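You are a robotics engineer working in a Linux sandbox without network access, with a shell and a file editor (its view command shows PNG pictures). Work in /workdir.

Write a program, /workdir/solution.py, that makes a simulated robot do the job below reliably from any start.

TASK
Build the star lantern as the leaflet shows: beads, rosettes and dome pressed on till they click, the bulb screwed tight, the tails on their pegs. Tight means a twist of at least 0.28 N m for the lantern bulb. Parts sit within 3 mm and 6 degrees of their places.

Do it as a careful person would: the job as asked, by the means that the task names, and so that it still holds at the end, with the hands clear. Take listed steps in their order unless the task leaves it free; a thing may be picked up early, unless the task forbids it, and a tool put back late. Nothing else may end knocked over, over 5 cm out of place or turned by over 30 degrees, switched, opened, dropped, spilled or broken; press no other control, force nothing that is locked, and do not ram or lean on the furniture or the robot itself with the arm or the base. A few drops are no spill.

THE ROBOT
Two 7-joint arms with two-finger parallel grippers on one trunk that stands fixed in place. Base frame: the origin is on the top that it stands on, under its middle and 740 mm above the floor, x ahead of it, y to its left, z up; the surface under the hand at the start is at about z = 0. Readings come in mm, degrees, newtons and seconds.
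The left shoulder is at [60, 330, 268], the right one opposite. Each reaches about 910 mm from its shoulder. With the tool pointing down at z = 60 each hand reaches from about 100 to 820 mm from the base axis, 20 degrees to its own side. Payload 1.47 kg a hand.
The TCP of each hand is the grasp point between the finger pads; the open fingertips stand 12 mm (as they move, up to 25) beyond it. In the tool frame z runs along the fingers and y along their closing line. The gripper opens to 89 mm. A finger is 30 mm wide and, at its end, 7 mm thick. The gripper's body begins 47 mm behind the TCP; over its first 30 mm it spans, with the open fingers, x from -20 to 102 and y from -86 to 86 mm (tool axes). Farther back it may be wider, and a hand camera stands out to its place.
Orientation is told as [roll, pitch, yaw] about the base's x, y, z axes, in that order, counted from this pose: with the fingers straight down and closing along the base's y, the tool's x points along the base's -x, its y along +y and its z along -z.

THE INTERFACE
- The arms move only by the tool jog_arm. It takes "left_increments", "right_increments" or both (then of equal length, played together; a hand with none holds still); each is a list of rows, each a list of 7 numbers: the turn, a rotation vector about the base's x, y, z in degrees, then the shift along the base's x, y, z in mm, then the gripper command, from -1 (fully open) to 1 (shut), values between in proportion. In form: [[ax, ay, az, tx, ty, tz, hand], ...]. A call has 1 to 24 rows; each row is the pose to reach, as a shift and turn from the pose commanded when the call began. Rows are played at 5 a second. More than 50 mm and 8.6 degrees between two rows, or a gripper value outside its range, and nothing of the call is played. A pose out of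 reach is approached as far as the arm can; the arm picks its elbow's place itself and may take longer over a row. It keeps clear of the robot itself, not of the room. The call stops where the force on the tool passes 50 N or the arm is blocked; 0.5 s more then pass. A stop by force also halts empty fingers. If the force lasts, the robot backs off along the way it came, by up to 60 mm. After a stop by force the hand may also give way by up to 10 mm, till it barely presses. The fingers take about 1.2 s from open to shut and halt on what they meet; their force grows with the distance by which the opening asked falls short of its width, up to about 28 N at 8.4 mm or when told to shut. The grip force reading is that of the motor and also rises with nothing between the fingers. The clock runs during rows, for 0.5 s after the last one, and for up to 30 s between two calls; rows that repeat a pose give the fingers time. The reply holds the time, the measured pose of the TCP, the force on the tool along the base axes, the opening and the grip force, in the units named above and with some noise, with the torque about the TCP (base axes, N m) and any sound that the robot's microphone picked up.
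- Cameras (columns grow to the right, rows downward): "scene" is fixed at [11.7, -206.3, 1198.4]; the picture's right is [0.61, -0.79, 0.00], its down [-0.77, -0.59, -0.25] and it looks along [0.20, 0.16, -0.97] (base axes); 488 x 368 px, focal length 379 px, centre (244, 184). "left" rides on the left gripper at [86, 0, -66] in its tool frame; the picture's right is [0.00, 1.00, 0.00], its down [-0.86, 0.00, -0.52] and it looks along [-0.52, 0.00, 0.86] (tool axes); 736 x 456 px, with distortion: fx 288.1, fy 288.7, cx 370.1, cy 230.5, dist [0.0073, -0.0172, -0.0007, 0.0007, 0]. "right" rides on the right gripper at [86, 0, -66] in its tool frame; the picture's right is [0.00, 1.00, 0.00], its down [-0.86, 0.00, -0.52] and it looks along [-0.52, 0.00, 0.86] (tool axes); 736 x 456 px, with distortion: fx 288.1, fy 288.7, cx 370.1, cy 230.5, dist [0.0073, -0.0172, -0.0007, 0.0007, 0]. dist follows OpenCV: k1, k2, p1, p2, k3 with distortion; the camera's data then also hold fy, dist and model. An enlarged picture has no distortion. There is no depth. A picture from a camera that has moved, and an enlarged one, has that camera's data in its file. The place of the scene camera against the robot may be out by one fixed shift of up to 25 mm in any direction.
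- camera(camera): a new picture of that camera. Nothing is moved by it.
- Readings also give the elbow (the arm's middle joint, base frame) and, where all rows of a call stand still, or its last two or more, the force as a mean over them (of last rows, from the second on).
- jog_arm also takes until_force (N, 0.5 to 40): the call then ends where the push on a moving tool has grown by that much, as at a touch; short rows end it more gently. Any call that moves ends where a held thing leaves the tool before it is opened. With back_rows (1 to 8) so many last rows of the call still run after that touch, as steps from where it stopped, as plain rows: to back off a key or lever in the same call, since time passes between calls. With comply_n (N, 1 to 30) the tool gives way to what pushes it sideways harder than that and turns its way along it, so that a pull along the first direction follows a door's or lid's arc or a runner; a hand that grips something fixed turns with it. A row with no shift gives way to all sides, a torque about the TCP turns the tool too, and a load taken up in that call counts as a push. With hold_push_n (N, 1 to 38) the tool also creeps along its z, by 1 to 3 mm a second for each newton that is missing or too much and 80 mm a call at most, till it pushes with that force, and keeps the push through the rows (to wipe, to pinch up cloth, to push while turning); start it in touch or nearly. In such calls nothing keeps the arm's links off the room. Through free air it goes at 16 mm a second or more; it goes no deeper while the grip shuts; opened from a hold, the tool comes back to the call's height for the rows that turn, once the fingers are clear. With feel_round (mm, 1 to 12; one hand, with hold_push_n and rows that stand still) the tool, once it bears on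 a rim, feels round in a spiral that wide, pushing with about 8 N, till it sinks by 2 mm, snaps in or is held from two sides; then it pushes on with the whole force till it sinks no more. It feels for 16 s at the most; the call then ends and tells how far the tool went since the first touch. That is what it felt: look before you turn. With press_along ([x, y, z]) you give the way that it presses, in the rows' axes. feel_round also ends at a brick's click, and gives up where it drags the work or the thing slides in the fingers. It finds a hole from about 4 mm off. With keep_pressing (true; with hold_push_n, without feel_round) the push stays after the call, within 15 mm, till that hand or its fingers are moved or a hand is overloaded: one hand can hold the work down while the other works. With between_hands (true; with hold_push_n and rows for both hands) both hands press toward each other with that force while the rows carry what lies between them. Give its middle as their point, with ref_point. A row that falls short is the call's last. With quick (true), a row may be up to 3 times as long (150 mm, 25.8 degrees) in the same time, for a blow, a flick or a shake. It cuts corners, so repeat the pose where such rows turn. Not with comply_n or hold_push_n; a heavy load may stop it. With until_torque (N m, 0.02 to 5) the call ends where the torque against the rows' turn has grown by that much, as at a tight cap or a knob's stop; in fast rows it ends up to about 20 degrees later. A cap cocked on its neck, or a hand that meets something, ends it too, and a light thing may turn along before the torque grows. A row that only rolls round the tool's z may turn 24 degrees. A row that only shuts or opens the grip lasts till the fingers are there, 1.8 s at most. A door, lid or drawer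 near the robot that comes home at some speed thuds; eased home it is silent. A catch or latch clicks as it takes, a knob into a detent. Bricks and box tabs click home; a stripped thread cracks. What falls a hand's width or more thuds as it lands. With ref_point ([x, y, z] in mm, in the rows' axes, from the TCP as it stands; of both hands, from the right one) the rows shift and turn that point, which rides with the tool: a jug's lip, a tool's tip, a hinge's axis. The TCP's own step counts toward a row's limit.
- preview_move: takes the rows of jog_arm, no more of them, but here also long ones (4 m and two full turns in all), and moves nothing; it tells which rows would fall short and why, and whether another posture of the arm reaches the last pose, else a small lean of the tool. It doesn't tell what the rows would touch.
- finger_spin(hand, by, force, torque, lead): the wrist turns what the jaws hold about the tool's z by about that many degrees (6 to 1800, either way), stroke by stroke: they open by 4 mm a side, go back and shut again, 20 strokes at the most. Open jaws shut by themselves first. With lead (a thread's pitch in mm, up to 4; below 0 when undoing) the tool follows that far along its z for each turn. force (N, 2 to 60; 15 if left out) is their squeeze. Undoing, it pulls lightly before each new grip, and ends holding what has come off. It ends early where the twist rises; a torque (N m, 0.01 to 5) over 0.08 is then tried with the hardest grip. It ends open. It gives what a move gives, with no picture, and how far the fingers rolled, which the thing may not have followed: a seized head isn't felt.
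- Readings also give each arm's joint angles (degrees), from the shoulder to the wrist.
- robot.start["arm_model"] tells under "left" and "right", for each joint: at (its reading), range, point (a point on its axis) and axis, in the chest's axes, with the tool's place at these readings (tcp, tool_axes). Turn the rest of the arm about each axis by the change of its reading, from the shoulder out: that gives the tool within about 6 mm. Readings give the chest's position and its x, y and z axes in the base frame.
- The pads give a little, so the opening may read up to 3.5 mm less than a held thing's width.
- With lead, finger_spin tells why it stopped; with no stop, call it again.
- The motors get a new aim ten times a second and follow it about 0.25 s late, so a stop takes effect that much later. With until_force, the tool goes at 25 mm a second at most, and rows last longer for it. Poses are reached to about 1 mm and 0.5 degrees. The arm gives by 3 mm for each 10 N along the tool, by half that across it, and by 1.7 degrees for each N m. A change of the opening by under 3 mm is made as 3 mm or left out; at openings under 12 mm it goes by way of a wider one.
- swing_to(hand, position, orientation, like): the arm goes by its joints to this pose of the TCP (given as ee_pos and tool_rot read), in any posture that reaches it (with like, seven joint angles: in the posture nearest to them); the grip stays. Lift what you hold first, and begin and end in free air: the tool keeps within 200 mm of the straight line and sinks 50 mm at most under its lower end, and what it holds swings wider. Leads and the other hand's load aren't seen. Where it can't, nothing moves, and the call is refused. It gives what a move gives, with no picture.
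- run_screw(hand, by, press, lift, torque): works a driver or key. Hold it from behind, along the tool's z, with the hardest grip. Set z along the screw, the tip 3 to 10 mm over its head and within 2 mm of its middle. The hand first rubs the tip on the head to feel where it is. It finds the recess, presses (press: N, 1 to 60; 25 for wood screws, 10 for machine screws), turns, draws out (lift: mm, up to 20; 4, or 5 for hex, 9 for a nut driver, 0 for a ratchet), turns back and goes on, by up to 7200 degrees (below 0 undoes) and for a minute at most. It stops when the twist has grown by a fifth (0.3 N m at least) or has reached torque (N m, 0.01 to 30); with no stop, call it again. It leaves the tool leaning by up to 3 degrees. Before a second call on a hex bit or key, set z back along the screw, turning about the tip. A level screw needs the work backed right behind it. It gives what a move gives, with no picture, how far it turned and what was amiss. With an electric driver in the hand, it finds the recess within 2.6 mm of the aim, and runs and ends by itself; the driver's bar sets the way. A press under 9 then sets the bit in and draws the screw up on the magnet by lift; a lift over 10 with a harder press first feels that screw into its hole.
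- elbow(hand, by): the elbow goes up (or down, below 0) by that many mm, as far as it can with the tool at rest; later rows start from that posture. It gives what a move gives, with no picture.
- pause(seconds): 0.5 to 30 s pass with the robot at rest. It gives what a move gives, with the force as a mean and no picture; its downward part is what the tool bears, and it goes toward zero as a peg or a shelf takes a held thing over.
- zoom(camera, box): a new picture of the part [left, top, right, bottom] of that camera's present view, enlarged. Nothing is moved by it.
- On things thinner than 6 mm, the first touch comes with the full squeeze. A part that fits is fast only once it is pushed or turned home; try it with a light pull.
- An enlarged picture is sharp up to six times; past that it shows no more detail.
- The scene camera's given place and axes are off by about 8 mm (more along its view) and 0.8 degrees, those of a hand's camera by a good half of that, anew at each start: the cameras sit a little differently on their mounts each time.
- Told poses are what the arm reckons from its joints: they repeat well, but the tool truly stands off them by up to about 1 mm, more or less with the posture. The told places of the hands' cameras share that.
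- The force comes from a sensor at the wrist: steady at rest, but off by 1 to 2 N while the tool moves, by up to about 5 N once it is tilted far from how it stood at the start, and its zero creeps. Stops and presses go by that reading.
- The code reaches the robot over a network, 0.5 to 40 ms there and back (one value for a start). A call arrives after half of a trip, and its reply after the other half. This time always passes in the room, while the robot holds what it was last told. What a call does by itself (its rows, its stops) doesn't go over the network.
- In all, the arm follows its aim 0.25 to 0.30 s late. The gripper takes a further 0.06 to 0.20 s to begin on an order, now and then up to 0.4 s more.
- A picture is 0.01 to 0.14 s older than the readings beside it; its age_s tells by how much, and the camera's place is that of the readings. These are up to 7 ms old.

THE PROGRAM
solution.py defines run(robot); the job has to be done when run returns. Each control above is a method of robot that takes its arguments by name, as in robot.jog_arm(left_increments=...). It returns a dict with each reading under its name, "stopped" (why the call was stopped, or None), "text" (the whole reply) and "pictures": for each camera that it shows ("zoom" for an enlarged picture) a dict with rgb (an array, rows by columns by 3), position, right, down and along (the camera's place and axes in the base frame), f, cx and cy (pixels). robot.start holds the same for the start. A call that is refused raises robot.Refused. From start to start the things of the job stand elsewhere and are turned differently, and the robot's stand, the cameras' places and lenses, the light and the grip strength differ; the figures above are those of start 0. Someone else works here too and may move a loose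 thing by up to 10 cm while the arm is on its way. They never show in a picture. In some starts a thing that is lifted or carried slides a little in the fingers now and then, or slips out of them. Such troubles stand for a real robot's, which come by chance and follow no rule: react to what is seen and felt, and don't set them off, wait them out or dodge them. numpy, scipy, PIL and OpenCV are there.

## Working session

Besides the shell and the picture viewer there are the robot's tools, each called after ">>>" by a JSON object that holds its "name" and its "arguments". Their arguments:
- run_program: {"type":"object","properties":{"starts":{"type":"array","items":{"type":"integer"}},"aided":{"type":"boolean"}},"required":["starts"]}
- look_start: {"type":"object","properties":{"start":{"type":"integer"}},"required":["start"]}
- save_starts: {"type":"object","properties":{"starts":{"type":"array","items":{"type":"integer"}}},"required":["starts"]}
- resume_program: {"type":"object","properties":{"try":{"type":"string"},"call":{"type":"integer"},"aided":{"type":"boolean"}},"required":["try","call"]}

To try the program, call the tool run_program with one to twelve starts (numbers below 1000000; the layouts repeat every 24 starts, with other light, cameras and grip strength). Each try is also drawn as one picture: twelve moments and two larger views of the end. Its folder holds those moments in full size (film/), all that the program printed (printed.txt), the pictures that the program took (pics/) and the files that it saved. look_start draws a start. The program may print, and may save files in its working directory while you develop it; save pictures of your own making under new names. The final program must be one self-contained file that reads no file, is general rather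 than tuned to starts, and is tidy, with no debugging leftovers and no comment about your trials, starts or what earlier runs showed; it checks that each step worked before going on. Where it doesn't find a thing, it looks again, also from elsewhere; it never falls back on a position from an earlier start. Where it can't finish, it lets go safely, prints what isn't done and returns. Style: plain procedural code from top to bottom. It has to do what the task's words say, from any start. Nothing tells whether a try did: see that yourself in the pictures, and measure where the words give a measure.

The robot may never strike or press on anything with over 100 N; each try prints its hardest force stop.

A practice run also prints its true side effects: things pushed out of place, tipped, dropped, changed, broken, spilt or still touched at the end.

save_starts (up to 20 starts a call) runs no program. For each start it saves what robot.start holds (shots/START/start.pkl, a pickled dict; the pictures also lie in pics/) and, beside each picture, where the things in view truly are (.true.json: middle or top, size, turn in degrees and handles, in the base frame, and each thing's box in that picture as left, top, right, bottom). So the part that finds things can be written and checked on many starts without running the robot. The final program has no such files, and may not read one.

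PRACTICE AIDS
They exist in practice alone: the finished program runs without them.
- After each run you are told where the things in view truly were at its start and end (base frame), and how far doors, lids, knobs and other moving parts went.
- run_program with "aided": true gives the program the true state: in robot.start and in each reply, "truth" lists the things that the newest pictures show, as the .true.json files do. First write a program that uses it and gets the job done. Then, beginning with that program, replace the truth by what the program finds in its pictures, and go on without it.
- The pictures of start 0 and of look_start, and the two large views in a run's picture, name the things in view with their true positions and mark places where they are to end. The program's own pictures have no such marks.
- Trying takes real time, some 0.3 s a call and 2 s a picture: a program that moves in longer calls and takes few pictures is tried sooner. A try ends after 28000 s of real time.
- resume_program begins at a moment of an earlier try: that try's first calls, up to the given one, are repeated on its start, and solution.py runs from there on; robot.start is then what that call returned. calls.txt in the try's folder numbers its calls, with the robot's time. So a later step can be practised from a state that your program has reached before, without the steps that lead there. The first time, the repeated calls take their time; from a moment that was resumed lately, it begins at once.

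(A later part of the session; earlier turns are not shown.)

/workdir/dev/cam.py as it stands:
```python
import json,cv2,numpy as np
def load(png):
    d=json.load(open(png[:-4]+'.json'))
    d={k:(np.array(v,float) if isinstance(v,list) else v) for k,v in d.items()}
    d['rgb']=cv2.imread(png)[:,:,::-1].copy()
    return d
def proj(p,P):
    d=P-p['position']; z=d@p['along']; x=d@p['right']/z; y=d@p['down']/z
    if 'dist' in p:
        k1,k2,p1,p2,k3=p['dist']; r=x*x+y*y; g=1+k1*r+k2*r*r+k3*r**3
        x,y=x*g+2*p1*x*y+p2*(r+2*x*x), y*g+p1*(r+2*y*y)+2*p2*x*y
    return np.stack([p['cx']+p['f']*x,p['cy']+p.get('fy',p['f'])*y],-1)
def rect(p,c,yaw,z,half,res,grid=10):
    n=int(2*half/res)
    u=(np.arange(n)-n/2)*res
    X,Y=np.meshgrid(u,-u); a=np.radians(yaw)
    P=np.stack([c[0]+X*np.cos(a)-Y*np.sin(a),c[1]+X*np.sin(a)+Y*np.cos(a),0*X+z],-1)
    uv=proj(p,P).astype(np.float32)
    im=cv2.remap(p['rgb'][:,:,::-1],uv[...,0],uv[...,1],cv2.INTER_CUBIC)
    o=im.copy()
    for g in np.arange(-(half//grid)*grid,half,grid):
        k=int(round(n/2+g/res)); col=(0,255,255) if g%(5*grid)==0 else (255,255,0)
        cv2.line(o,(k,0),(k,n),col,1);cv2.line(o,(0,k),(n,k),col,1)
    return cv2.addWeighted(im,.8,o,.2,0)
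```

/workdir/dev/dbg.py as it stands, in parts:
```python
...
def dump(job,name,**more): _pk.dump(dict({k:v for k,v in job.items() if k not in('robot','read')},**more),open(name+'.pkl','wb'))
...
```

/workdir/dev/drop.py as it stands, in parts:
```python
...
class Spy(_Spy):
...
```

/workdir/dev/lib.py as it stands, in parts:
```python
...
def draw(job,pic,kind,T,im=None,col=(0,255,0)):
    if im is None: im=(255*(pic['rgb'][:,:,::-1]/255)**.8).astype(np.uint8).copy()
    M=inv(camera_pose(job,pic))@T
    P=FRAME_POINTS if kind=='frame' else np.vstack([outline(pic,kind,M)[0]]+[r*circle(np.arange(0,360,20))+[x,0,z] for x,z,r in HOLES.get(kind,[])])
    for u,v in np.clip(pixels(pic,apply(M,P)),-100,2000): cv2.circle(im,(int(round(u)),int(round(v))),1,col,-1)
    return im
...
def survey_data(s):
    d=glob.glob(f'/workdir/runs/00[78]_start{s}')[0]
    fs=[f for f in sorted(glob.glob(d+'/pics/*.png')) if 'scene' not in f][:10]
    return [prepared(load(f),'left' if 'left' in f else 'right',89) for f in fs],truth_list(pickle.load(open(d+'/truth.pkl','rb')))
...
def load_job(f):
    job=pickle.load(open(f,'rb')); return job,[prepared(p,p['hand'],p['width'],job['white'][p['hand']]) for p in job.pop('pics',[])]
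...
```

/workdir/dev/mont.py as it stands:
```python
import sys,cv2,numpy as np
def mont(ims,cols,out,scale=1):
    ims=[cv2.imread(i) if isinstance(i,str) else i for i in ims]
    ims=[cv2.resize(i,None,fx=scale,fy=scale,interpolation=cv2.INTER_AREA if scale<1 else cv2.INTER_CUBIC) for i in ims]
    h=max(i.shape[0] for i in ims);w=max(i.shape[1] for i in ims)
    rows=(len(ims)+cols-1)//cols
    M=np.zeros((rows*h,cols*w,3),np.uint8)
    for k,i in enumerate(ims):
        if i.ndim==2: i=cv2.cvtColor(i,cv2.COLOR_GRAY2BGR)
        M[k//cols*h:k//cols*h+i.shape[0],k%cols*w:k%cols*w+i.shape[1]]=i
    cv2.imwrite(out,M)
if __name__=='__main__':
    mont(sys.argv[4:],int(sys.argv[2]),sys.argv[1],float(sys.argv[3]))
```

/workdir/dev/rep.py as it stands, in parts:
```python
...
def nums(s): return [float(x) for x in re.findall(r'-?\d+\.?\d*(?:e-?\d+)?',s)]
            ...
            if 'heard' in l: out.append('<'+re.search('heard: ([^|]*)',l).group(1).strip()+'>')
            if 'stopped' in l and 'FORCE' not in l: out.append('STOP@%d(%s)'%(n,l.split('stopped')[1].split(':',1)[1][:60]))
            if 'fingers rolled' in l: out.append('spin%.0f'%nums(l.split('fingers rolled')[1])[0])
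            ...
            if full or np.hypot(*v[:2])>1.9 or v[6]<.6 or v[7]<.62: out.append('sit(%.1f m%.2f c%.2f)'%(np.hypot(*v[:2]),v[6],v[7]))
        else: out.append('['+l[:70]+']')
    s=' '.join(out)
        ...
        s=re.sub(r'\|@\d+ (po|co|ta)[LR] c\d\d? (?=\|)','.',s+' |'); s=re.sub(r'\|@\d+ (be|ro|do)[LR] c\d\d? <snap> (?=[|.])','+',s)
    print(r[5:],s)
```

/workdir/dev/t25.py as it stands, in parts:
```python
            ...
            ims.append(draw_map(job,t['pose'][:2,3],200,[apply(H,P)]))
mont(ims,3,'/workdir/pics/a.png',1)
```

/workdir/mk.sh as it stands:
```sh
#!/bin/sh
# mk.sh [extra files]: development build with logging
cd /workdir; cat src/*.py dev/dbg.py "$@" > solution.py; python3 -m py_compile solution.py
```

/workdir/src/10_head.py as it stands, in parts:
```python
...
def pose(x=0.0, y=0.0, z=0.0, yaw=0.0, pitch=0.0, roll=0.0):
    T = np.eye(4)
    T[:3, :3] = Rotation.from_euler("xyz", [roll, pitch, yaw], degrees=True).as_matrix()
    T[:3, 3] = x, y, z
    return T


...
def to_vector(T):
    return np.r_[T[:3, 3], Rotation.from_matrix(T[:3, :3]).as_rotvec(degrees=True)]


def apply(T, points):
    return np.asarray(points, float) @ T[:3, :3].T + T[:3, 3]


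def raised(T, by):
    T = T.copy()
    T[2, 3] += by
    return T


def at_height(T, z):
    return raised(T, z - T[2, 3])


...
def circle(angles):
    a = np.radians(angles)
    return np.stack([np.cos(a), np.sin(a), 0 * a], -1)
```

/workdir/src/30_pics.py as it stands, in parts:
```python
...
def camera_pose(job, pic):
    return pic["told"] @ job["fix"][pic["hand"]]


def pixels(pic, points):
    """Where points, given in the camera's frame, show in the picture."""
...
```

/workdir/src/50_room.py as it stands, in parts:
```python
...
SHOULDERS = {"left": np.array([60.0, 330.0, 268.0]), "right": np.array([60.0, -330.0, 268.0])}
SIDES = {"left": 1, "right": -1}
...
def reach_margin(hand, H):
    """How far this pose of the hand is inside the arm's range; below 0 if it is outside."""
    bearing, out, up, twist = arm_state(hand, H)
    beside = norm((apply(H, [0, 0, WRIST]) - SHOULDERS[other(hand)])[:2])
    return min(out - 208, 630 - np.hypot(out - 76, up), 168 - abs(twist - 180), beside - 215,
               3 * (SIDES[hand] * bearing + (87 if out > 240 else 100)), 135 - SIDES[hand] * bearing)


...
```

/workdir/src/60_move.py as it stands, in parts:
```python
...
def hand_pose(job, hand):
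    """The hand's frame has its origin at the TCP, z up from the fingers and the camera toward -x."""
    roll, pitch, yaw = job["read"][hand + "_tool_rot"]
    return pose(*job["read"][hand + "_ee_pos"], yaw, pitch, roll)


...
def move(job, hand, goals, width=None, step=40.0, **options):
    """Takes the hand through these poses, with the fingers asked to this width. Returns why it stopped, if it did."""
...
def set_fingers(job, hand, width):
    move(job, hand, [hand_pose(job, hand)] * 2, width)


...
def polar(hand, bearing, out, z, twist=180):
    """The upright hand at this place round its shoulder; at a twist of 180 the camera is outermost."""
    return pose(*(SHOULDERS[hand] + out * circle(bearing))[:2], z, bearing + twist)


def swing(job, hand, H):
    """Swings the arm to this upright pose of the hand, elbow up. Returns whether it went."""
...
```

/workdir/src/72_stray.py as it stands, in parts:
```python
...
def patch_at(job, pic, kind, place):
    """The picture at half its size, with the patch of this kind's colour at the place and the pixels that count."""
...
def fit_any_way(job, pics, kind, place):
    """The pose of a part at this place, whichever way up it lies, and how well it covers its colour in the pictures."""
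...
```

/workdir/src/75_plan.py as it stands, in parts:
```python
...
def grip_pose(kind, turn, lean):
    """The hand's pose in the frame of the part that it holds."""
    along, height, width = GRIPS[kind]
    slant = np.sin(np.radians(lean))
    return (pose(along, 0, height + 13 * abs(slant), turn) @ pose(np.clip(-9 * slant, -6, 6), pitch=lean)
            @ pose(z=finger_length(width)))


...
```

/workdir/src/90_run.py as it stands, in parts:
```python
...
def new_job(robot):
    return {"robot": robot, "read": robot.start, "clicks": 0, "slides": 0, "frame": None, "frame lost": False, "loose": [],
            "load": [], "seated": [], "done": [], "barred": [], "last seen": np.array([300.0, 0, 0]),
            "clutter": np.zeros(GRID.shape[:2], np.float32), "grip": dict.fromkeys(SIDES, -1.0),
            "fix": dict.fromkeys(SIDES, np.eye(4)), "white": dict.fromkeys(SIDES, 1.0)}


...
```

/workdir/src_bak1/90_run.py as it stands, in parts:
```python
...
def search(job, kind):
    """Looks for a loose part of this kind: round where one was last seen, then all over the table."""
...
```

>>> {"name": "run_program", "arguments": {"starts": [19,9,8,1,2], "aided": true}}

```text
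start 19: the program ran to its end; ended at 1845 s after 1036 calls; force stops 0; side effects: none; picture: runs/023_start19/film.png
truly, at the start (base frame, mm): lantern frame middle [338.0, -211.0, 21.0], turned -90.0 degrees; red star point middle [245.0, 13.0, 10.0], turned -40.0 degrees; red star point middle [189.0, 137.0, 10.0], turned -21.0 degrees; red star point middle [615.0, 239.0, 10.0], turned 88.0 degrees; red star point middle [399.0, 351.0, 10.0], turned -170.0 degrees; red star point middle [451.0, 6.0, 10.0], turned -38.0 degrees; blue collar middle [366.0, 147.0, 9.0], turned 88.0 degrees; pink lantern tail middle [222.0, 258.0, 7.0], turned -69.0 degrees; pink lantern tail middle [185.0, 382.0, 7.0], turned 5.0 degrees; yellow bead middle [397.0, -488.0, 9.0], turned -153.0 degrees; green rosette middle [333.0, -475.0, 9.0], turned 74.0 degrees; yellow bead middle [279.0, -489.0, 9.0], turned 58.0 degrees; green rosette middle [670.0, -381.0, 9.0], turned 68.0 degrees; yellow bead middle [315.0, -402.0, 9.0], turned -135.0 degrees; green rosette middle [267.0, -568.0, 9.0], turned -140.0 degrees; yellow bead middle [604.0, -511.0, 9.0], turned -74.0 degrees
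truly, at the end (base frame, mm): lantern frame middle [339.0, -211.0, 21.0], turned -89.0 degrees; red star point middle [365.0, -137.0, 16.0], turned 73.0 degrees; red star point middle [279.0, -259.0, 16.0], turned -143.0 degrees; red star point middle [367.0, -285.0, 16.0], turned -71.0 degrees; red star point middle [278.0, -166.0, 16.0], turned 144.0 degrees; red star point middle [420.0, -211.0, 16.0], turned 0.0 degrees; blue collar middle [343.0, -211.0, 23.0], turned 52.0 degrees; pink lantern tail middle [222.0, 258.0, 7.0], turned -69.0 degrees; pink lantern tail middle [185.0, 382.0, 7.0], turned 5.0 degrees; yellow bead middle [258.0, -151.0, 23.0], turned -80.0 degrees; green rosette middle [311.0, -119.0, 15.0], turned 144.0 degrees; yellow bead middle [375.0, -309.0, 23.0], turned -30.0 degrees; green rosette middle [482.0, -89.0, 9.0], turned -109.0 degrees; yellow bead middle [445.0, -210.0, 23.0], turned -114.0 degrees; green rosette middle [421.0, -267.0, 15.0], turned 91.0 degrees; yellow bead middle [260.0, -272.0, 23.0], turned 143.0 degrees
Not fitted: 2 x rosette, 1 x bulb, 1 x dome, 2 x tail

start 9: the program ran to its end; ended at 1455 s after 782 calls; force stops 0; side effects: none; picture: runs/023_start9/film.png
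truly, at the start (base frame, mm): lantern frame middle [283.0, -220.0, 21.0], turned -180.0 degrees; red star point middle [140.0, 139.0, 10.0], turned 161.0 degrees; red star point middle [291.0, 50.0, 10.0], turned 171.0 degrees; red star point middle [184.0, 278.0, 10.0], turned 74.0 degrees; red star point middle [305.0, 352.0, 10.0], turned -153.0 degrees; red star point middle [421.0, 31.0, 10.0], turned 110.0 degrees; blue collar middle [313.0, 226.0, 9.0], turned 73.0 degrees; pink lantern tail middle [539.0, 200.0, 7.0], turned -57.0 degrees; pink lantern tail middle [528.0, 341.0, 7.0], turned 24.0 degrees; yellow bead middle [486.0, -386.0, 9.0], turned 57.0 degrees; green rosette middle [172.0, -602.0, 9.0], turned 160.0 degrees; yellow bead middle [476.0, -436.0, 9.0], turned 12.0 degrees; green rosette middle [463.0, -521.0, 9.0], turned -49.0 degrees; yellow bead middle [636.0, -417.0, 9.0], turned 69.0 degrees; green rosette middle [162.0, -400.0, 9.0], turned -166.0 degrees; yellow bead middle [359.0, -525.0, 9.0], turned 22.0 degrees
truly, at the end (base frame, mm): lantern frame middle [284.0, -222.0, 21.0], turned 180.0 degrees; red star point middle [284.0, -304.0, 16.0], turned -90.0 degrees; red star point middle [359.0, -251.0, 16.0], turned -18.0 degrees; red star point middle [209.0, -249.0, 16.0], turned -162.0 degrees; red star point middle [238.0, -162.0, 16.0], turned 126.0 degrees; red star point middle [331.0, -162.0, 16.0], turned 54.0 degrees; blue collar middle [313.0, 226.0, 9.0], turned 73.0 degrees; pink lantern tail middle [539.0, 200.0, 7.0], turned -57.0 degrees; pink lantern tail middle [528.0, 341.0, 7.0], turned 24.0 degrees; yellow bead middle [486.0, -386.0, 9.0], turned 57.0 degrees; green rosette middle [172.0, -602.0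, 9.0], turned 160.0 degrees; yellow bead middle [476.0, -436.0, 9.0], turned 12.0 degrees; green rosette middle [463.0, -521.0, 9.0], turned -49.0 degrees; yellow bead middle [636.0, -417.0, 9.0], turned 69.0 degrees; green rosette middle [162.0, -400.0, 9.0], turned -166.0 degrees; yellow bead middle [382.0, -231.0, 9.0], turned -90.0 degrees
Not fitted: 5 x bead, 1 x collar, 5 x rosette, 1 x bulb, 1 x dome, 2 x tail

start 8: the program ran to its end; ended at 2252 s after 1270 calls; force stops 0; side effects: none; picture: runs/023_start8/film.png
truly, at the start (base frame, mm): lantern frame middle [382.0, 381.0, 21.0], turned -88.0 degrees; red star point middle [110.0, 908.0, 10.0], turned 15.0 degrees; red star point middle [199.0, 734.0, 10.0], turned -75.0 degrees; red star point middle [104.0, 556.0, 10.0], turned 171.0 degrees; red star point middle [632.0, 849.0, 10.0], turned 28.0 degrees; red star point middle [440.0, 644.0, 10.0], turned 92.0 degrees; blue collar middle [388.0, 787.0, 9.0], turned 34.0 degrees; pink lantern tail middle [524.0, 775.0, 7.0], turned -91.0 degrees; pink lantern tail middle [286.0, 935.0, 7.0], turned -140.0 degrees; yellow bead middle [574.0, 171.0, 9.0], turned 37.0 degrees; green rosette middle [221.0, 129.0, 9.0], turned -112.0 degrees; yellow bead middle [401.0, 123.0, 9.0], turned 148.0 degrees; green rosette middle [341.0, 25.0, 9.0], turned -54.0 degrees; yellow bead middle [238.0, -25.0, 9.0], turned 117.0 degrees; green rosette middle [301.0, 142.0, 9.0], turned 77.0 degrees; yellow bead middle [562.0, 38.0, 9.0], turned -65.0 degrees
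truly, at the end (base frame, mm): lantern frame middle [383.0, 382.0, 21.0], turned -88.0 degrees; red star point middle [407.0, 458.0, 16.0], turned 74.0 degrees; red star point middle [325.0, 333.0, 16.0], turned -142.0 degrees; red star point middle [321.0, 427.0, 16.0], turned 146.0 degrees; red star point middle [414.0, 309.0, 16.0], turned -70.0 degrees; red star point middle [464.0, 386.0, 16.0], turned 2.0 degrees; blue collar middle [386.0, 383.0, 23.0], turned -18.0 degrees; pink lantern tail middle [524.0, 775.0, 7.0], turned -91.0 degrees; pink lantern tail middle [286.0, 935.0, 7.0], turned -140.0 degrees; yellow bead middle [301.0, 440.0, 23.0], turned 74.0 degrees; green rosette middle [221.0, 129.0, 9.0], turned -112.0 degrees; yellow bead middle [489.0, 386.0, 23.0], turned 142.0 degrees; green rosette middle [480.0, 219.0, 9.0], turned 4.0 degrees; yellow bead middle [422.0, 286.0, 23.0], turned 109.0 degrees; green rosette middle [301.0, 142.0, 9.0], turned 77.0 degrees; yellow bead middle [305.0, 319.0, 23.0], turned 146.0 degrees
Not fitted: 4 x rosette, 1 x bulb, 1 x dome, 2 x tail

start 1: the program ran to its end; ended at 1309 s after 674 calls; force stops 0; side effects: none; picture: runs/023_start1/film.png
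truly, at the start (base frame, mm): lantern frame middle [377.0, -106.0, 21.0], turned -88.0 degrees; red star point middle [522.0, 389.0, 10.0], turned 84.0 degrees; red star point middle [246.0, 129.0, 10.0], turned -10.0 degrees; red star point middle [642.0, 236.0, 10.0], turned -3.0 degrees; red star point middle [236.0, 444.0, 10.0], turned -113.0 degrees; red star point middle [268.0, 283.0, 10.0], turned -59.0 degrees; blue collar middle [412.0, 277.0, 9.0], turned -90.0 degrees; pink lantern tail middle [442.0, 151.0, 7.0], turned -89.0 degrees; pink lantern tail middle [392.0, 481.0, 7.0], turned 136.0 degrees; yellow bead middle [466.0, -298.0, 9.0], turned -3.0 degrees; green rosette middle [181.0, -192.0, 9.0], turned -74.0 degrees; yellow bead middle [545.0, -287.0, 9.0], turned 72.0 degrees; green rosette middle [252.0, -306.0, 9.0], turned -160.0 degrees; yellow bead middle [155.0, -296.0, 9.0], turned -22.0 degrees; green rosette middle [506.0, -383.0, 9.0], turned 170.0 degrees; yellow bead middle [287.0, -440.0, 9.0], turned 44.0 degrees
truly, at the end (base frame, mm): lantern frame middle [377.0, -107.0, 21.0], turned -88.0 degrees; red star point middle [459.0, -104.0, 16.0], turned 2.0 degrees; red star point middle [408.0, -180.0, 16.0], turned -70.0 degrees; red star point middle [401.0, -31.0, 16.0], turned 74.0 degrees; red star point middle [315.0, -63.0, 16.0], turned 146.0 degrees; red star point middle [319.0, -156.0, 16.0], turned -142.0 degrees; blue collar middle [412.0, 277.0, 9.0], turned -90.0 degrees; pink lantern tail middle [442.0, 151.0, 7.0], turned -89.0 degrees; pink lantern tail middle [392.0, 481.0, 7.0], turned 136.0 degrees; yellow bead middle [408.0, -8.0, 23.0], turned 57.0 degrees; green rosette middle [181.0, -192.0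, 9.0], turned -74.0 degrees; yellow bead middle [483.0, -103.0, 23.0], turned -1.0 degrees; green rosette middle [252.0, -306.0, 9.0], turned -160.0 degrees; yellow bead middle [155.0, -296.0, 9.0], turned -22.0 degrees; green rosette middle [506.0, -383.0, 9.0], turned 170.0 degrees; yellow bead middle [416.0, -204.0, 23.0], turned 156.0 degrees
Not fitted: 1 x bead, 1 x collar, 5 x rosette, 1 x bulb, 1 x dome, 2 x tail

start 2: the program ran to its end; ended at 2669 s after 1467 calls; force stops 0; side effects: none; picture: runs/023_start2/film.png
truly, at the start (base frame, mm): lantern frame middle [284.0, -192.0, 21.0], turned 173.0 degrees; red star point middle [384.0, 79.0, 10.0], turned -112.0 degrees; red star point middle [200.0, 365.0, 10.0], turned -62.0 degrees; red star point middle [501.0, 171.0, 10.0], turned -87.0 degrees; blue collar middle [372.0, 376.0, 9.0], turned 86.0 degrees; pink lantern tail middle [402.0, 219.0, 7.0], turned -47.0 degrees; pink lantern tail middle [545.0, 332.0, 7.0], turned -178.0 degrees; yellow bead middle [544.0, -481.0, 9.0], turned -164.0 degrees; green rosette middle [88.0, -485.0, 9.0], turned 179.0 degrees; yellow bead middle [264.0, -416.0, 9.0], turned 165.0 degrees; green rosette middle [321.0, -430.0, 9.0], turned -24.0 degrees; yellow bead middle [486.0, -183.0, 9.0], turned -94.0 degrees; green rosette middle [129.0, -542.0, 9.0], turned -177.0 degrees; yellow bead middle [335.0, -378.0, 9.0], turned -80.0 degrees; green rosette middle [480.0, -282.0, 9.0], turned 151.0 degrees; yellow bead middle [516.0, -541.0, 9.0], turned -49.0 degrees
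truly, at the end (base frame, mm): lantern frame middle [283.0, -192.0, 21.0], turned 173.0 degrees; red star point middle [273.0, -273.0, 16.0], turned -97.0 degrees; red star point middle [354.0, -228.0, 16.0], turned -25.0 degrees; red star point middle [245.0, -127.0, 16.0], turned 119.0 degrees; red star point middle [205.0, -210.0, 16.0], turned -169.0 degrees; red star point middle [337.0, -138.0, 16.0], turned 47.0 degrees; blue collar middle [283.0, -195.0, 23.0], turned 19.0 degrees; pink lantern tail middle [402.0, 219.0, 7.0], turned -47.0 degrees; pink lantern tail middle [545.0, 332.0, 7.0], turned -178.0 degrees; yellow bead middle [376.0, -239.0, 23.0], turned -44.0 degrees; green rosette middle [88.0, -485.0, 9.0], turned 179.0 degrees; yellow bead middle [182.0, -215.0, 23.0], turned 84.0 degrees; green rosette middle [278.0, -18.0, 9.0], turned 21.0 degrees; yellow bead middle [233.0, -105.0, 23.0], turned 86.0 degrees; green rosette middle [129.0, -542.0, 9.0], turned -177.0 degrees; yellow bead middle [270.0, -297.0, 23.0], turned 86.0 degrees
Not fitted: 4 x rosette, 1 x bulb, 1 x dome, 2 x tail
```

```bash
cd /workdir; python3 - <<'E'
s=open('dev/rep.py').read()
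s=s.replace("        else: out.append('['","""        elif w[0]=='DROP': out.append('DROP')
        elif w[0]=='anyway': v=nums(l); out.append('any@%d(z%.0f t%.0f %.2f/%.2f%s)'%(n,v[2],v[3],v[4],v[5],'' if v[6]==3 else ' v%d'%v[6]))
        elif w[0]=='hold': pass
        else: out.append('['""").replace("if 'stopped' in l and 'FORCE' not in l:","if 'stopped' in l and 'FORCE' not in l and 'it sank' not in l and 'rose to the torque' not in l:").replace("    print(r[5:],s)","    print(r[5:],s.replace('0.','.').replace(' the held thing left the tool','SLIP'))")
open('dev/rep.py','w').write(s)
E
python3 dev/rep.py runs/023_start{19,9,1}
```

```text
023_start19 calib1.9 found20 min1.7 .....+|@159 beR c3 any@184(z13 t180 .96/.95) |@184 beR c3 DROP any@209(z14 t4 .93/.44) |@209 beR c3* any@240(z13 t180 .96/.95) +|@257 beR c3 DROP any@285(z1 t2 .96/.93) +++|@334 coL c3 DROP any@364(z6 t176 .99/.96) |@364 coR c3 chk(1 m.45 c.83) held@372(-.2 -.3 -.7 t4 m.84) +|@397 roR c10 DROP any@424(z2 t42 .88/.80) |@424 roR c3* held@435(-1.2 -.1 -2.4 t1 m.51) any@457(z3 t30 .91/.84) |@457 roL c3* chk(2 m.52 c.92) held@469(.0 .0 .0 t1 m.40) any@491(z2 t32 .91/.82) |@491 roR c1* held@499(.0 .0 .0 t0 m.40) any@519(z2 t30 .92/.84) |@519 roL c3* chk(2 m.49 c.93) held@531(.0 .0 .0 t6 m.40) any@553(z2 t30 .91/.83) |@553 roR c0* chk(0 m.62 c.91) held@561(.0 .0 .0 t0 m.40) any@585(z2 t30 .91/.84) |@585 roL c5* chk(1 m.53 c.93) STOP@594(SLIP) any@614(z15 t80 .80/.47) |@614 roL c4* held@626(.2 -.5 -.6 t6 m.55) any@648(z2 t30 .90/.82) |@648 roR c3* any@678(z3 t42 .91/.80) |@678 roL c6* chk(1 m.59 c.94) held@690(.0 .0 .0 t0 m.40) any@712(z3 t30 .91/.84) |@712 roR c1* STOP@718(SLIP) any@736(z12 t170 .91/.90) ++|@770 roR c11 DROP any@798(z5 t28 .92/.80) |@798 roR c11* chk(1 m.53 c.93) any@824(z6 t30 .92/.81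) |@824 roR c9* held@835(.0 .0 .0 t0 m.40) any@857(z3 t30 .92/.84) |@857 roL c5* chk(1 m.48 c.92) held@869(.0 .0 .0 t0 m.40) any@891(z2 t31 .91/.83) |@891 roR c1* held@899(.0 .0 .0 t0 m.40) any@921(z3 t30 .92/.84) |@921 roL c5* chk(1 m.55 c.93) held@933(.0 .0 .0 t0 m.40) any@955(z3 t30 .91/.84) |@955 roR c1* held@963(.0 .0 .0 t0 m.40) any@991(z3 t41 .91/.81) |@991 roR c3* any@1022(z2 t26 .91/.83) |@1022 roR c0* held@1030(.0 .0 .0 t0 m.40) |
023_start9 calib.6 found20 min2.7 .|@76 poL c3 DROP any@106(z15 t21 .93/.76) |@106 poL c14* held@117(-2.4 .3 2.3 t3 m.88) any@139(z-2 t0 .95/.94) any@158(z-1 t4 .92/.91) ...|@207 poL c90* chk(0 m.64 c.99) held@217(.0 .0 .0 t0 m.40) .|@237 beR c3 DROP any@264(z9 t89 .96/.84) |@264 beL c223* any@291(z9 t89 .97/.85) |@291 beR c227* any@318(z9 t89 .97/.85) |@318 beL c229* any@345(z9 t91 .97/.84) |@345 beR c228* any@370(z9 t89 .97/.85) |@370 beR c232* any@395(z9 t90 .97/.85) |@395 beR c234* any@418(z9 t89 .96/.84) |@418 beR c234* any@441(z9 t89 .96/.85) |@441 beL c234* any@468(z9 t90 .96/.84) |@468 beL c232* any@495(z9 t91 .96/.85) |@495 beR c233* any@519(z9 t90 .96/.85) |@519 beL c238* any@546(z9 t88 .96/.84) |@546 beL c234* any@573(z9 t89 .96/.84) |@573 beR c234* chk(0 m.61 c.89) any@600(z9 t90 .97/.85) |@600 beR c237* any@623(z9 t89 .96/.85) |@623 beL c241* any@650(z9 t89 .96/.84) |@650 beR c239* any@674(z9 t89 .96/.84) |@674 beL c239* any@701(z9 t90 .97/.84) |@701 beL c241* any@728(z9 t89 .96/.84) |@728 beL c238* any@756(z9 t90 .97/.85) |@756 beR c240* any@780(z9 t90 .97/.84) |
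023_start1 calib.9 found20 min2.4 |@59 poL c3 DROP any@86(z27 t31 .97/.60) |@86 poL c2* any@117(z7 t180 .97/.96) .|@131 poL c3 DROP any@161(z9 t12 .93/.78) |@161 poR c25* any@191(z8 t176 .97/.97) ...|@241 poL c463* .|@272 beR c3 DROP any@299(z12 t103 .94/.75) |@299 beR c179* held@307(-1.0 -.3 -2.4 t37 m.97) any@330(z9 t88 .94/.75) |@330 beL c22* held@339(2.2 .5 -.3 t54 m.99) any@359(z9 t87 .95/.82) |@359 beR c8* held@371(-.4 .7 .5 t18 m.95) any@394(z13 t180 .97/.96) +++|@447 beR c13 DROP any@475(z1 t0 .98/.96) |@475 beR c5 any@500(z0 t0 .97/.97) +|@516 beR c31* SHORT@519 SHORT@520 any@538(z2 t0 .98/.88 v1) |@538 beR c14* STOP@539( the arm was blocked (arm near the robot's body)) |@539 beL c14* SHORT@543 |@543 beR c14* SHORT@547 |@547 beL c14* SHORT@551 |@551 beR c14* SHORT@555 |@555 beL c15* SHORT@559 |@559 beL c17* SHORT@560 |@560 beR c19* SHORT@566 SHORT@567 any@585(z2 t8 .98/.88 v1) |@585 beR c24* SHORT@586 |@586 beL c26* SHORT@590 |@590 beL c27* SHORT@591 |@591 beR c31* |@596 beR c28* SHORT@598 SHORT@599 any@617(z2 t4 .98/.88 v1) |@617 beR c20* SHORT@620 SHORT@621 SHORT@622 any@639(z2 t10 .98/.88 v1) |@639 beL c30* SHORT@645 SHORT@646 SHORT@647 any@664(z2 t8 .98/.88 v1) |@664 beL c27* SHORT@668 |@668 beL c29* SHORT@669 |@669 beL c32* SHORT@670 |@670 beL c35* SHORT@671 |@671 beL c36* SHORT@672 |
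```

```bash
cd /workdir; sed -n '/# 51[5] /,/# 521 /p;/# 538 /,/# 551 /p;/# 585 /,/# 600 /p' runs/023_start1/log.txt | grep -v 'camera$\|zoom$' | sed 's/   # //; s/jog_ar //; s/, / /g; s/  */ /g; s/Tz [^ ]* //' | cut -c1-330
```

```text
515 t953 r [300.2 -171.0 101.7] [-0.2 0.2 -141.8] F [0.5 -0.1 -0.2] w 30.4 0.0 J [ 26 -24 7 5] 
frame [ 0.71 -0.95 0.17 0.01 -0.01 0.08] 0.99
sits bead 3 [ 0.54 -0.03 0. -0. 0. 0. ] 0.72 0.81
PLAN bead 31.36 right [ 154.63 -296.81] lean 28.0 0 seat None [300. 50.]
517 t957 r [162.4 -292.0 99.7] [0.4 -27.8 -150.1] F [0.4 0.2 0.0] w 33.4 0.1 J [ 20 -40 5 0] 
check bead [-0.04 0.01 0. 0. -0. 0. ] 0.86 0.98
519 t958 r [162.3 -292.0 95.6] [0.4 -27.9 -150.1] F [0.5 0.4 -0.1] w 33.4 0.1 J [ 20 -39 5 0] right hand out of reach approached as far as the arm can: row 1 (row 1: the arm would meet the robot's body; short by 18.0 mm and 0.0 degrees)
520 t959 r {'until_force': 6} [162.2 -292.2 94.4] [0.4 -27.9 -150.1] F [0.1 0.2 0.1] w 33.4 0.1 J [ 20 -39 5 0] right hand out of reach approached as far as the arm can: row 1 (row 1: the arm would meet the robot's body; short by 31.0 mm and 0.0 degrees)
521 t960 r [161.8 -292.6 164.3] [0.0 -28.0 -149.9] F [0.1 0.2 -0.2] w 33.4 0.0 J [ 20 -48 4 0] 
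anyway bead [ 155.92 -296.48 1.5 ] 0.0 0.98 0.88 1
PLAN bead 13.71 right [ 155.92 -296.48] lean 30.0 0 seat None [300. 50.]
539 t994 r [166.4 -288.4 105.2] [0.0 -29.2 -137.3] F [0.0 0.2 0.1] w 33.1 0.0 J [ 27 -38 5 -2] stops so far: 1 | stopped in row 8: the arm was blocked (arm near the robot's body)
PLAN bead 14.06 left [ 155.92 -296.48] lean 30.0 0 seat None [380. 70.]
540 t999 r [255.3 -207.0 190.1] [0.1 0.0 -137.3] F [0.3 0.8 -0.1] w 88.9 0.2 J [ 29 -50 2 2] stops so far: 1
541 t1001 swing_ r [172.6 -640.2 329.7] [-0.1 -0.1 109.9] F [0.4 0.5 0.2] w 88.9 0.0 J [-68 -29 -1 0] stops so far: 1
542 t1004 swing_ l [218.1 -90.5 189.9] [0.0 0.1 -161.2] F [0.7 -0.6 1.0] w 88.9 0.0 J [62 -1 6 0] stops so far: 1
543 t1007 l [176.5 -241.7 124.8] [-0.2 -22.1 -160.9] F [0.5 -0.1 1.4] w 32.7 0.1 J [65 28 7 22] left hand out of reach approached as far as the arm can: row 6 (row 6: the arm would meet the other arm; short by 21.0 mm and 3.0 degrees) | stops so far: 1
PLAN bead 14.09 right [ 155.92 -296.48] lean 30.0 0 seat None [300. 50.]
544 t1012 l [219.3 -90.9 190.2] [0.1 -0.3 -160.8] F [0.6 -0.7 0.9] w 88.9 0.1 J [66 -1 2 0] stops so far: 1
545 t1016 swing_ l [172.9 640.9 330.3] [0.3 0.0 -110.1] F [0.8 -0.5 0.6] w 88.9 0.0 J [-67 -28 -2 0] stops so far: 1
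546 t1018 swing_ r [284.6 -343.3 190.1] [0.1 -0.2 158.8] F [-0.1 0.5 0.0] w 88.9 0.0 J [ -3 -51 0 0] stops so far: 1
547 t1020 r [168.7 -302.2 105.9] [-0.3 -28.5 159.3] F [-0.2 0.7 0.1] w 33.1 0.1 J [ 0 -42 -2 7] right hand out of reach approached as far as the arm can: row 5 (row 5: the arm would meet the robot's body; short by 7.0 mm and 1.0 degrees) | stops so far: 1
PLAN bead 14.22 left [ 155.92 -296.48] lean 30.0 0 seat None [380. 70.]
548 t1026 r [284.7 -345.4 190.5] [0.1 0.1 159.1] F [-0.1 0.7 0.2] w 88.5 0.0 J [ -4 -51 0 0] stops so far: 1
549 t1028 swing_ r [172.3 -640.4 330.6] [-0.2 -0.1 110.1] F [0.3 0.2 -0.3] w 88.5 0.0 J [-67 -29 -2 0] stops so far: 1
550 t1031 swing_ l [216.0 -91.3 189.3] [0.0 0.1 -145.9] F [1.0 0.2 1.1] w 88.9 0.0 J [63 -1 6 0] stops so far: 1
551 t1034 l [174.0 -247.2 122.4] [0.0 -23.0 -146.0] F [1.1 -0.2 0.8] w 32.7 0.1 J [64 25 8 25] left hand out of reach approached as far as the arm can: row 9 (row 9: the arm would meet the other arm; short by 7.0 mm and 1.0 degrees) | stops so far: 1
anyway bead [ 157.44 -295.98 1.59] 8.24 0.98 0.88 1
PLAN bead 24.5 right [ 157.44 -295.98] lean 42.0 0 seat None [300.94 51.64]
586 t1120 r [162.7 -302.7 304.1] [-7.3 -35.9 155.1] F [0.1 0.0 -0.2] w 33.1 0.0 J [ -2 -49 -10 10] right hand out of reach approached as far as the arm can: row 18 (row 18: the arm would meet the robot's body; short by 18.0 mm and 0.0 degrees) | stops so far: 1
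PLAN bead 25.57 left [ 157.44 -295.98] lean 54.0 0 seat None [ 490. -250.]
587 t1126 r [279.4 -390.9 304.8] [-0.2 0.3 150.6] F [0.3 0.3 0.1] w 88.9 0.1 J [ -5 -51 -6 -4] stops so far: 1
588 t1128 swing_ r [172.3 -640.3 330.0] [-0.1 0.1 110.1] F [0.2 0.7 0.1] w 88.9 0.0 J [-67 -29 -1 0] stops so far: 1
589 t1131 swing_ l [254.8 -74.9 189.9] [0.3 -0.2 15.1] F [0.6 0.3 0.3] w 88.9 0.0 J [56 -1 7 0] stops so far: 1
590 t1134 l [192.3 -216.1 132.9] [-0.5 29.3 15.0] F [0.8 0.3 1.3] w 32.7 0.0 J [54 26 14 26] left hand out of reach approached as far as the arm can: row 6 (row 6: the arm would meet the other arm; short by 19.0 mm and 4.0 degrees) | stops so far: 1
PLAN bead 26.91 left [ 157.44 -295.98] lean 54.0 0 seat None [ 490. -250.]
591 t1137 l [192.3 -216.0 132.8] [-0.4 29.3 15.0] F [0.7 0.1 1.1] w 32.7 0.0 J [54 27 14 26] left hand out of reach approached as far as the arm can: row 2 (row 2: the arm would meet the other arm; short by 28.0 mm and 7.0 degrees) | stops so far: 1
PLAN bead 31.14 right [ 157.44 -295.98] lean 42.0 0 seat None [300.94 51.64]
592 t1142 l [256.2 -74.9 190.6] [0.0 0.2 15.3] F [0.5 -0.1 0.7] w 88.9 0.0 J [54 -1 9 0] stops so far: 1
593 t1145 swing_ l [172.4 640.6 329.8] [0.2 0.0 -110.0] F [0.9 -0.2 0.9] w 88.9 0.0 J [-67 -29 -2 0] stops so far: 1
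594 t1148 swing_ r [295.7 -257.8 189.8] [0.0 0.0 -165.0] F [-0.1 0.4 0.1] w 88.9 0.0 J [ 16 -45 0 0] stops so far: 1
595 t1151 r [163.2 -294.4 102.9] [-0.2 -33.6 -164.8] F [0.4 0.1 -0.4] w 32.3 0.2 J [ 16 -31 0 1] stops so far: 1
check bead [-0.11 -0.17 0.02 -0.54 -0.13 -3.85] 0.87 0.98
PLAN bead 27.53 right [ 157.33 -296.15] lean 42.0 0 seat None [300.94 51.64]
check bead [ 0.09 -0.03 -0.01 0.08 0.02 0.59] 0.87 0.98
598 t1155 r [163.4 -294.4 103.1] [-0.2 -33.5 -164.8] F [0.4 0.2 -0.5] w 32.3 0.1 J [ 16 -32 0 1] right hand out of reach approached as far as the arm can: row 1 (row 1: the arm would meet the robot's body; short by 23.0 mm and 1.0 degrees) | stops so far: 1
599 t1155 r {'until_force': 6} [163.4 -294.4 103.1] [-0.2 -33.5 -164.8] F [0.4 0.1 -0.5] w 32.3 0.1 J [ 16 -32 0 1] right hand out of reach approached as far as the arm can: row 1 (row 1: the arm would meet the robot's body; short by 35.0 mm and 1.0 degrees) | stops so far: 1
600 t1157 r [163.2 -294.2 173.1] [0.0 -33.8 -165.0] F [0.4 0.2 -0.1] w 32.7 0.0 J [ 16 -41 0 1] stops so far: 1
```

```bash
cd /workdir; cat > dev/x7.py <<'E'
def prev(job,hand,goals,w):
    here=hand_pose(job,hand); rows=[[*to_vector(H@inv(here))[3:].tolist(),*(H-here)[:3,3].tolist(),1-2*w/89] for H in goals]
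    return job['robot'].r.preview_move(**{hand+'_increments':rows})
def run(robot):
    import re
    job=new_job(Spy(robot)); first=True
    for hand in SIDES: move(job, hand, [at_height(hand_pose(job, hand), 360)], 33)
    for hand in sorted(SIDES, key=lambda hand: -SIDES[hand] * hand_pose(job, hand)[1, 3]): swing(job, hand, polar(hand, 70*SIDES[hand], 330, 330))
    out=[]
    for twist in range(15,360,30):
        swing(job,'right',polar('right',20,260,200,twist))
        for r in (81,101,125,150):
            for lean in (-42,-35,-28,-21,-14,21,35,44,55,65):
                H=pose(*(SHOULDERS['right']+r*circle(20))[:2])@grip_pose('bead',20+twist,lean)
                res=prev(job,'right',[raised(H,70),H],33); out.append(('right',twist,r,lean,reach_margin('right',H),{k:v for k,v in res.items() if k!='pictures'}))
    swing(job,'right',polar('right',-70,330,330))
    for yaw in (-10,20,50,80,170,200,230):
        swing(job,'left',pose(260,-130,200,yaw))
        for r in (81,101,125):
            for lean in ((35,50,65) if yaw<100 else (-28,-35)):
                H=pose(*(SHOULDERS['right']+r*circle(20))[:2])@grip_pose('bead',yaw,lean)
                res=prev(job,'left',[raised(H,70),H],33); out.append(('left',yaw,r,lean,reach_margin('left',H),{k:v for k,v in res.items() if k!='pictures'}))
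    _pk.dump(out,open('prev.pkl','wb')); _pk.dump(robot.start['arm_model'],open('arm.pkl','wb'))
E
./mk.sh dev/x7.py
```

```text
(no output)
```

>>> {"name": "run_program", "arguments": {"starts": [1], "aided": true}}

```text
start 1: the program ran to its end; ended at 55 s after 558 calls; force stops 0; side effects: none; picture: runs/024_start1/film.png
truly, at the start (base frame, mm): lantern frame middle [377.0, -106.0, 21.0], turned -88.0 degrees; red star point middle [522.0, 389.0, 10.0], turned 84.0 degrees; red star point middle [246.0, 129.0, 10.0], turned -10.0 degrees; red star point middle [642.0, 236.0, 10.0], turned -3.0 degrees; red star point middle [236.0, 444.0, 10.0], turned -113.0 degrees; red star point middle [268.0, 283.0, 10.0], turned -59.0 degrees; blue collar middle [412.0, 277.0, 9.0], turned -90.0 degrees; pink lantern tail middle [442.0, 151.0, 7.0], turned -89.0 degrees; pink lantern tail middle [392.0, 481.0, 7.0], turned 136.0 degrees; yellow bead middle [466.0, -298.0, 9.0], turned -3.0 degrees; green rosette middle [181.0, -192.0, 9.0], turned -74.0 degrees; yellow bead middle [545.0, -287.0, 9.0], turned 72.0 degrees; green rosette middle [252.0, -306.0, 9.0], turned -160.0 degrees; yellow bead middle [155.0, -296.0, 9.0], turned -22.0 degrees; green rosette middle [506.0, -383.0, 9.0], turned 170.0 degrees; yellow bead middle [287.0, -440.0, 9.0], turned 44.0 degrees
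truly, at the end (base frame, mm): lantern frame middle [377.0, -106.0, 21.0], turned -88.0 degrees; red star point middle [522.0, 389.0, 10.0], turned 84.0 degrees; red star point middle [246.0, 129.0, 10.0], turned -10.0 degrees; red star point middle [642.0, 236.0, 10.0], turned -3.0 degrees; red star point middle [236.0, 444.0, 10.0], turned -113.0 degrees; red star point middle [268.0, 283.0, 10.0], turned -59.0 degrees; blue collar middle [412.0, 277.0, 9.0], turned -90.0 degrees; pink lantern tail middle [442.0, 151.0, 7.0], turned -89.0 degrees; pink lantern tail middle [392.0, 481.0, 7.0], turned 136.0 degrees; yellow bead middle [466.0, -298.0, 9.0], turned -3.0 degrees; green rosette middle [181.0, -192.0, 9.0], turned -74.0 degrees; yellow bead middle [545.0, -287.0, 9.0], turned 72.0 degrees; green rosette middle [252.0, -306.0, 9.0], turned -160.0 degrees; green rosette middle [506.0, -383.0, 9.0], turned 170.0 degrees; yellow bead middle [287.0, -440.0, 9.0], turned 44.0 degrees; green rosette middle [450.0, -374.0, 9.0], turned 103.0 degrees
```

```bash
cd /workdir; cat > dev/pv.py <<'E'
import pickle,re,sys,collections
out=pickle.load(open(sys.argv[1]+'/prev.pkl','rb'))
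kinds=collections.Counter(re.sub(r'-?\d+\.?\d*','#',o[-1]['text']) for o in out)
if len(sys.argv)>2:
    print(out[0][-1].keys())
    for k,c in kinds.most_common(7): print(c,k[:420])
rows=collections.defaultdict(str)
for h,tw,r,lean,m,res in out:
    t=res['text']; c='.' if 'short by' not in t else 'B' if "robot's body" in t else 'O' if 'other arm' in t else 'I' if 'itself' in t else 'x'
    rows[h,tw]+=(' r%d '%r if ' r%d '%r not in rows[h,tw] else '')+(c if m>0 else {'.':','}.get(c,c.lower()))
for k,v in rows.items(): print('%5s %4d'%k,v)
E
python3 dev/pv.py runs/024_start1 v
```

```text
dict_keys(['stopped', 'text', 'right hand would fall short', 'truth'])
187 right hand would fall short: row #, # (row #: the arm would meet the robot's body; short by # mm and # degrees; no clear posture reaches the last pose from here)
124 every row is in reach
40 right hand would fall short: row #, # (row #: joint # at its end (# is at the shoulder); short by # mm and # degrees; no clear posture reaches the last pose from here)
39 right hand would fall short: row #, # (row #: the arm would meet the robot's body; short by # mm and # degrees; no clear posture reaches the last pose from here; it does with the tool turned by [#, #, #] degrees about the base axes)
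37 right hand would fall short: row #, # (row #: joint #, # at its end (# is at the shoulder); short by # mm and # degrees; no clear posture reaches the last pose from here)
20 right hand would fall short: row # (row #: the arm would meet the robot's body; short by # mm and # degrees; no clear posture reaches the last pose from here; it does with the tool turned by [#, #, #] degrees about the base axes)
19 left hand would fall short: row #, # (row #: the arm would meet the other arm; short by # mm and # degrees; no clear posture reaches the last pose from here)
right   15  r81 xbbbbbbbbx r101 xbbbbbbb,, r125 bxxxxb,,,, r150 xxbbb,,,,,
right   45  r81 bbbxxbBBbb r101 bxbbxbBBBB r125 bxxbx,.... r150 xbbbx.....
right   75  r81 bbbbbbbBBB r101 bbbbbbbBBB r125 bbbxxb.... r150 bbbxb,....
right  105  r81 Bbbbbbbbbb r101 BbbbbbbbBb r125 .BbbbbbbBb r150 ...,,xbbB,
right  135  r81 BBbbbxxbbb r101 BBbbbxxxbb r125 ...,,xxxbb r150 ....,xxxbb
right  165  r81 BBbbbxxxxx r101 BBBbbxxxxx r125 ....,xxxxx r150 .....xxxxx
right  195  r81 BBbbbxbxxb r101 BBBbbbbxxb r125 ....,xxxbx r150 .....xxbxx
right  225  r81 BBbbbxbbbb r101 BBbbbbxbxb r125 ...,,xxxbb r150 ....,xbbxx
right  255  r81 BbbbbbbbBB r101 BbbbbxbbBB r125 ..,bxbbbBB r150 ...,,xbbBB
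right  285  r81 bbbbbbbBBB r101 bbbbbbbBBB r125 bbbbbbB... r150 bbbxx,....
right  315  r81 bbxbxbBBbb r101 bbxxxbBBBx r125 xxxxx,.... r150 xxxxx.....
right  345  r81 xbbbbbbbbx r101 xbxbbbbbx, r125 bxxxxb,,,, r150 xxxbb,,,,,
 left  -10  r81 Ooo r101 Oox r125 Oox
 left   20  r81 OOO r101 OO. r125 OO.
 left   50  r81 OOO r101 OOB r125 OO.
 left   80  r81 oOO r101 OOB r125 OO.
 left  170  r81 oO r101 OO r125 ..
 left  200  r81 oO r101 O. r125 ..
 left  230  r81 oO r101 OB r125 ..
```

```bash
cd /workdir; python3 - <<'E'
s=open('dev/x7.py').read()
a=s.index('    for twist in range(15'); b=s.index("    _pk.dump(out")
s=s[:a]+'''    def rmin(hand,yaw,lean,w,dz=0):
        lo,hi=50,146
        for _ in range(6):
            r=(lo+hi)/2; H=pose(*(SHOULDERS['right']+r*circle(20))[:2],dz)@grip_pose('rosette',yaw,lean)
            t=prev(job,hand,[pose(*60*circle(20))@raised(H,70),H],w)['text']
            if 'short by' in t: lo=r; why=re.search(r': ([^:;]*); short',t).group(1)[-12:]
            else: hi=r
        return '%d:%.0f%s'%(lean,hi,'' if lo==50 or 'body' in why or 'other' in why else '('+why+')')
    for w in (12,46,89):
        for twist,leans in ((180,(-42,-35,-28)),(8,(44,55,65,75,85)),(30,(44,55,65,75))):
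            swing(job,'right',polar('right',20,260,200,twist)); set_fingers(job,'right',w)
            print('right',w,twist,*[rmin('right',20+twist,lean,w) for lean in leans],'up10',rmin('right',20+twist,leans[1],w,10))
    swing(job,'right',polar('right',-70,330,330))
    for w in (46,89):
        for yaw,leans in ((200,(-42,-35,-21)),(25,(44,55,65,75))):
            swing(job,'left',pose(260,-130,200,yaw)); set_fingers(job,'left',w)
            print('left',w,yaw,*[rmin('left',yaw,lean,w) for lean in leans])
'''
open('dev/x8.py','w').write(s)
E
./mk.sh dev/x8.py
```

```text
(no output)
```

>>> {"name": "run_program", "arguments": {"starts": [1], "aided": true}}

```text
start 1: the program ran to its end; ended at 79 s after 385 calls; force stops 0; side effects: none; picture: runs/025_start1/film.png
truly, at the start (base frame, mm): lantern frame middle [377.0, -106.0, 21.0], turned -88.0 degrees; red star point middle [522.0, 389.0, 10.0], turned 84.0 degrees; red star point middle [246.0, 129.0, 10.0], turned -10.0 degrees; red star point middle [642.0, 236.0, 10.0], turned -3.0 degrees; red star point middle [236.0, 444.0, 10.0], turned -113.0 degrees; red star point middle [268.0, 283.0, 10.0], turned -59.0 degrees; blue collar middle [412.0, 277.0, 9.0], turned -90.0 degrees; pink lantern tail middle [442.0, 151.0, 7.0], turned -89.0 degrees; pink lantern tail middle [392.0, 481.0, 7.0], turned 136.0 degrees; yellow bead middle [466.0, -298.0, 9.0], turned -3.0 degrees; green rosette middle [181.0, -192.0, 9.0], turned -74.0 degrees; yellow bead middle [545.0, -287.0, 9.0], turned 72.0 degrees; green rosette middle [252.0, -306.0, 9.0], turned -160.0 degrees; yellow bead middle [155.0, -296.0, 9.0], turned -22.0 degrees; green rosette middle [506.0, -383.0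, 9.0], turned 170.0 degrees; yellow bead middle [287.0, -440.0, 9.0], turned 44.0 degrees
truly, at the end (base frame, mm): lantern frame middle [377.0, -106.0, 21.0], turned -88.0 degrees; red star point middle [522.0, 389.0, 10.0], turned 84.0 degrees; red star point middle [246.0, 129.0, 10.0], turned -10.0 degrees; red star point middle [642.0, 236.0, 10.0], turned -3.0 degrees; red star point middle [236.0, 444.0, 10.0], turned -113.0 degrees; red star point middle [268.0, 283.0, 10.0], turned -59.0 degrees; blue collar middle [412.0, 277.0, 9.0], turned -90.0 degrees; pink lantern tail middle [442.0, 151.0, 7.0], turned -89.0 degrees; pink lantern tail middle [392.0, 481.0, 7.0], turned 136.0 degrees; yellow bead middle [466.0, -298.0, 9.0], turned -3.0 degrees; green rosette middle [181.0, -192.0, 9.0], turned -74.0 degrees; yellow bead middle [545.0, -287.0, 9.0], turned 72.0 degrees; green rosette middle [252.0, -306.0, 9.0], turned -160.0 degrees; yellow bead middle [155.0, -296.0, 9.0], turned -22.0 degrees; green rosette middle [506.0, -383.0, 9.0], turned 170.0 degrees; yellow bead middle [287.0, -440.0, 9.0], turned 44.0 degrees
right 12 180 -42:90 -35:90 -28:92 up10 -35:98
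right 12 8 44:92 55:92 65:90 75:88 85:86 up10 55:98
right 12 30 44:95 55:95 65:94 75:92 up10 55:101
right 46 180 -42:89 -35:89 -28:89 up10 -35:96
right 46 8 44:89 55:88 65:86 75:84 85:84 up10 55:94
right 46 30 44:100 55:100 65:96 75:95 up10 55:106
right 89 180 -42:78 -35:78 -28:80 up10 -35:80
right 89 8 44:84 55:71 65:68 75:64 85:60 up10 55:71
right 89 30 44:98 55:95 65:90 75:86 up10 55:95
left 46 200 -42:89 -35:89 -21:90
left 46 25 44:86 55:86 65:83 75:82
left 89 200 -42:77 -35:78 -21:88
left 89 25 44:83 55:70 65:66 75:64
```

```bash
cd /workdir
cd dev; cat > t26.py <<'E'
from lib import *
import lib
lib.log=print
ims=[]
for f in sys.argv[1:]:
    job,pics=load_job('/workdir/runs/'+f+'.pkl'); kind,place=job['kind'],job['place']
    T,o=fit_any_way(job,pics,kind,place)
    for p in pics:
        im=draw(job,p,kind,T); v=patch_at(job,p,kind,place); c,_=cv2.findContours(np.uint8(v['patch']),cv2.RETR_LIST,cv2.CHAIN_APPROX_NONE); cv2.drawContours(im,[2*x for x in c],-1,(255,0,255),1)
        u,w=np.int32(pixels(p,apply(inv(camera_pose(job,p)),place))); im=np.pad(im,((200,200),(200,200),(0,0))); ims.append(im[w+80:w+320,u+80:u+320])
mont(ims,6,'/workdir/pics/a.png',1)
E
python3 t26.py 023_start19/stray457 023_start19/stray424 023_start19/stray184 023_start9/stray264 023_start1/stray330 023_start19/stray614
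```

```text
anyway rosette [479.4  -88.36   2.86] 29.99999999999998 0.9130740920949431 0.8391716087843277 3
anyway rosette [ 265.73 -568.2     2.05] 41.76845062329089 0.8849176904113715 0.7980216783929664 3
anyway bead [ 465.78 -505.61   12.92] 180.0 0.9639062453575876 0.9519169461165347 3
anyway bead [ 387.   -226.15    9.09] 88.63354458846547 0.9615136457146508 0.8406503717595394 3
anyway bead [480.02  41.06   9.46] 88.00121884058967 0.9357253275245118 0.7470663137089969 3
anyway rosette [478.69 -21.92  15.48] 80.26891643104933 0.795161482188607 0.46962339287042437 3
```

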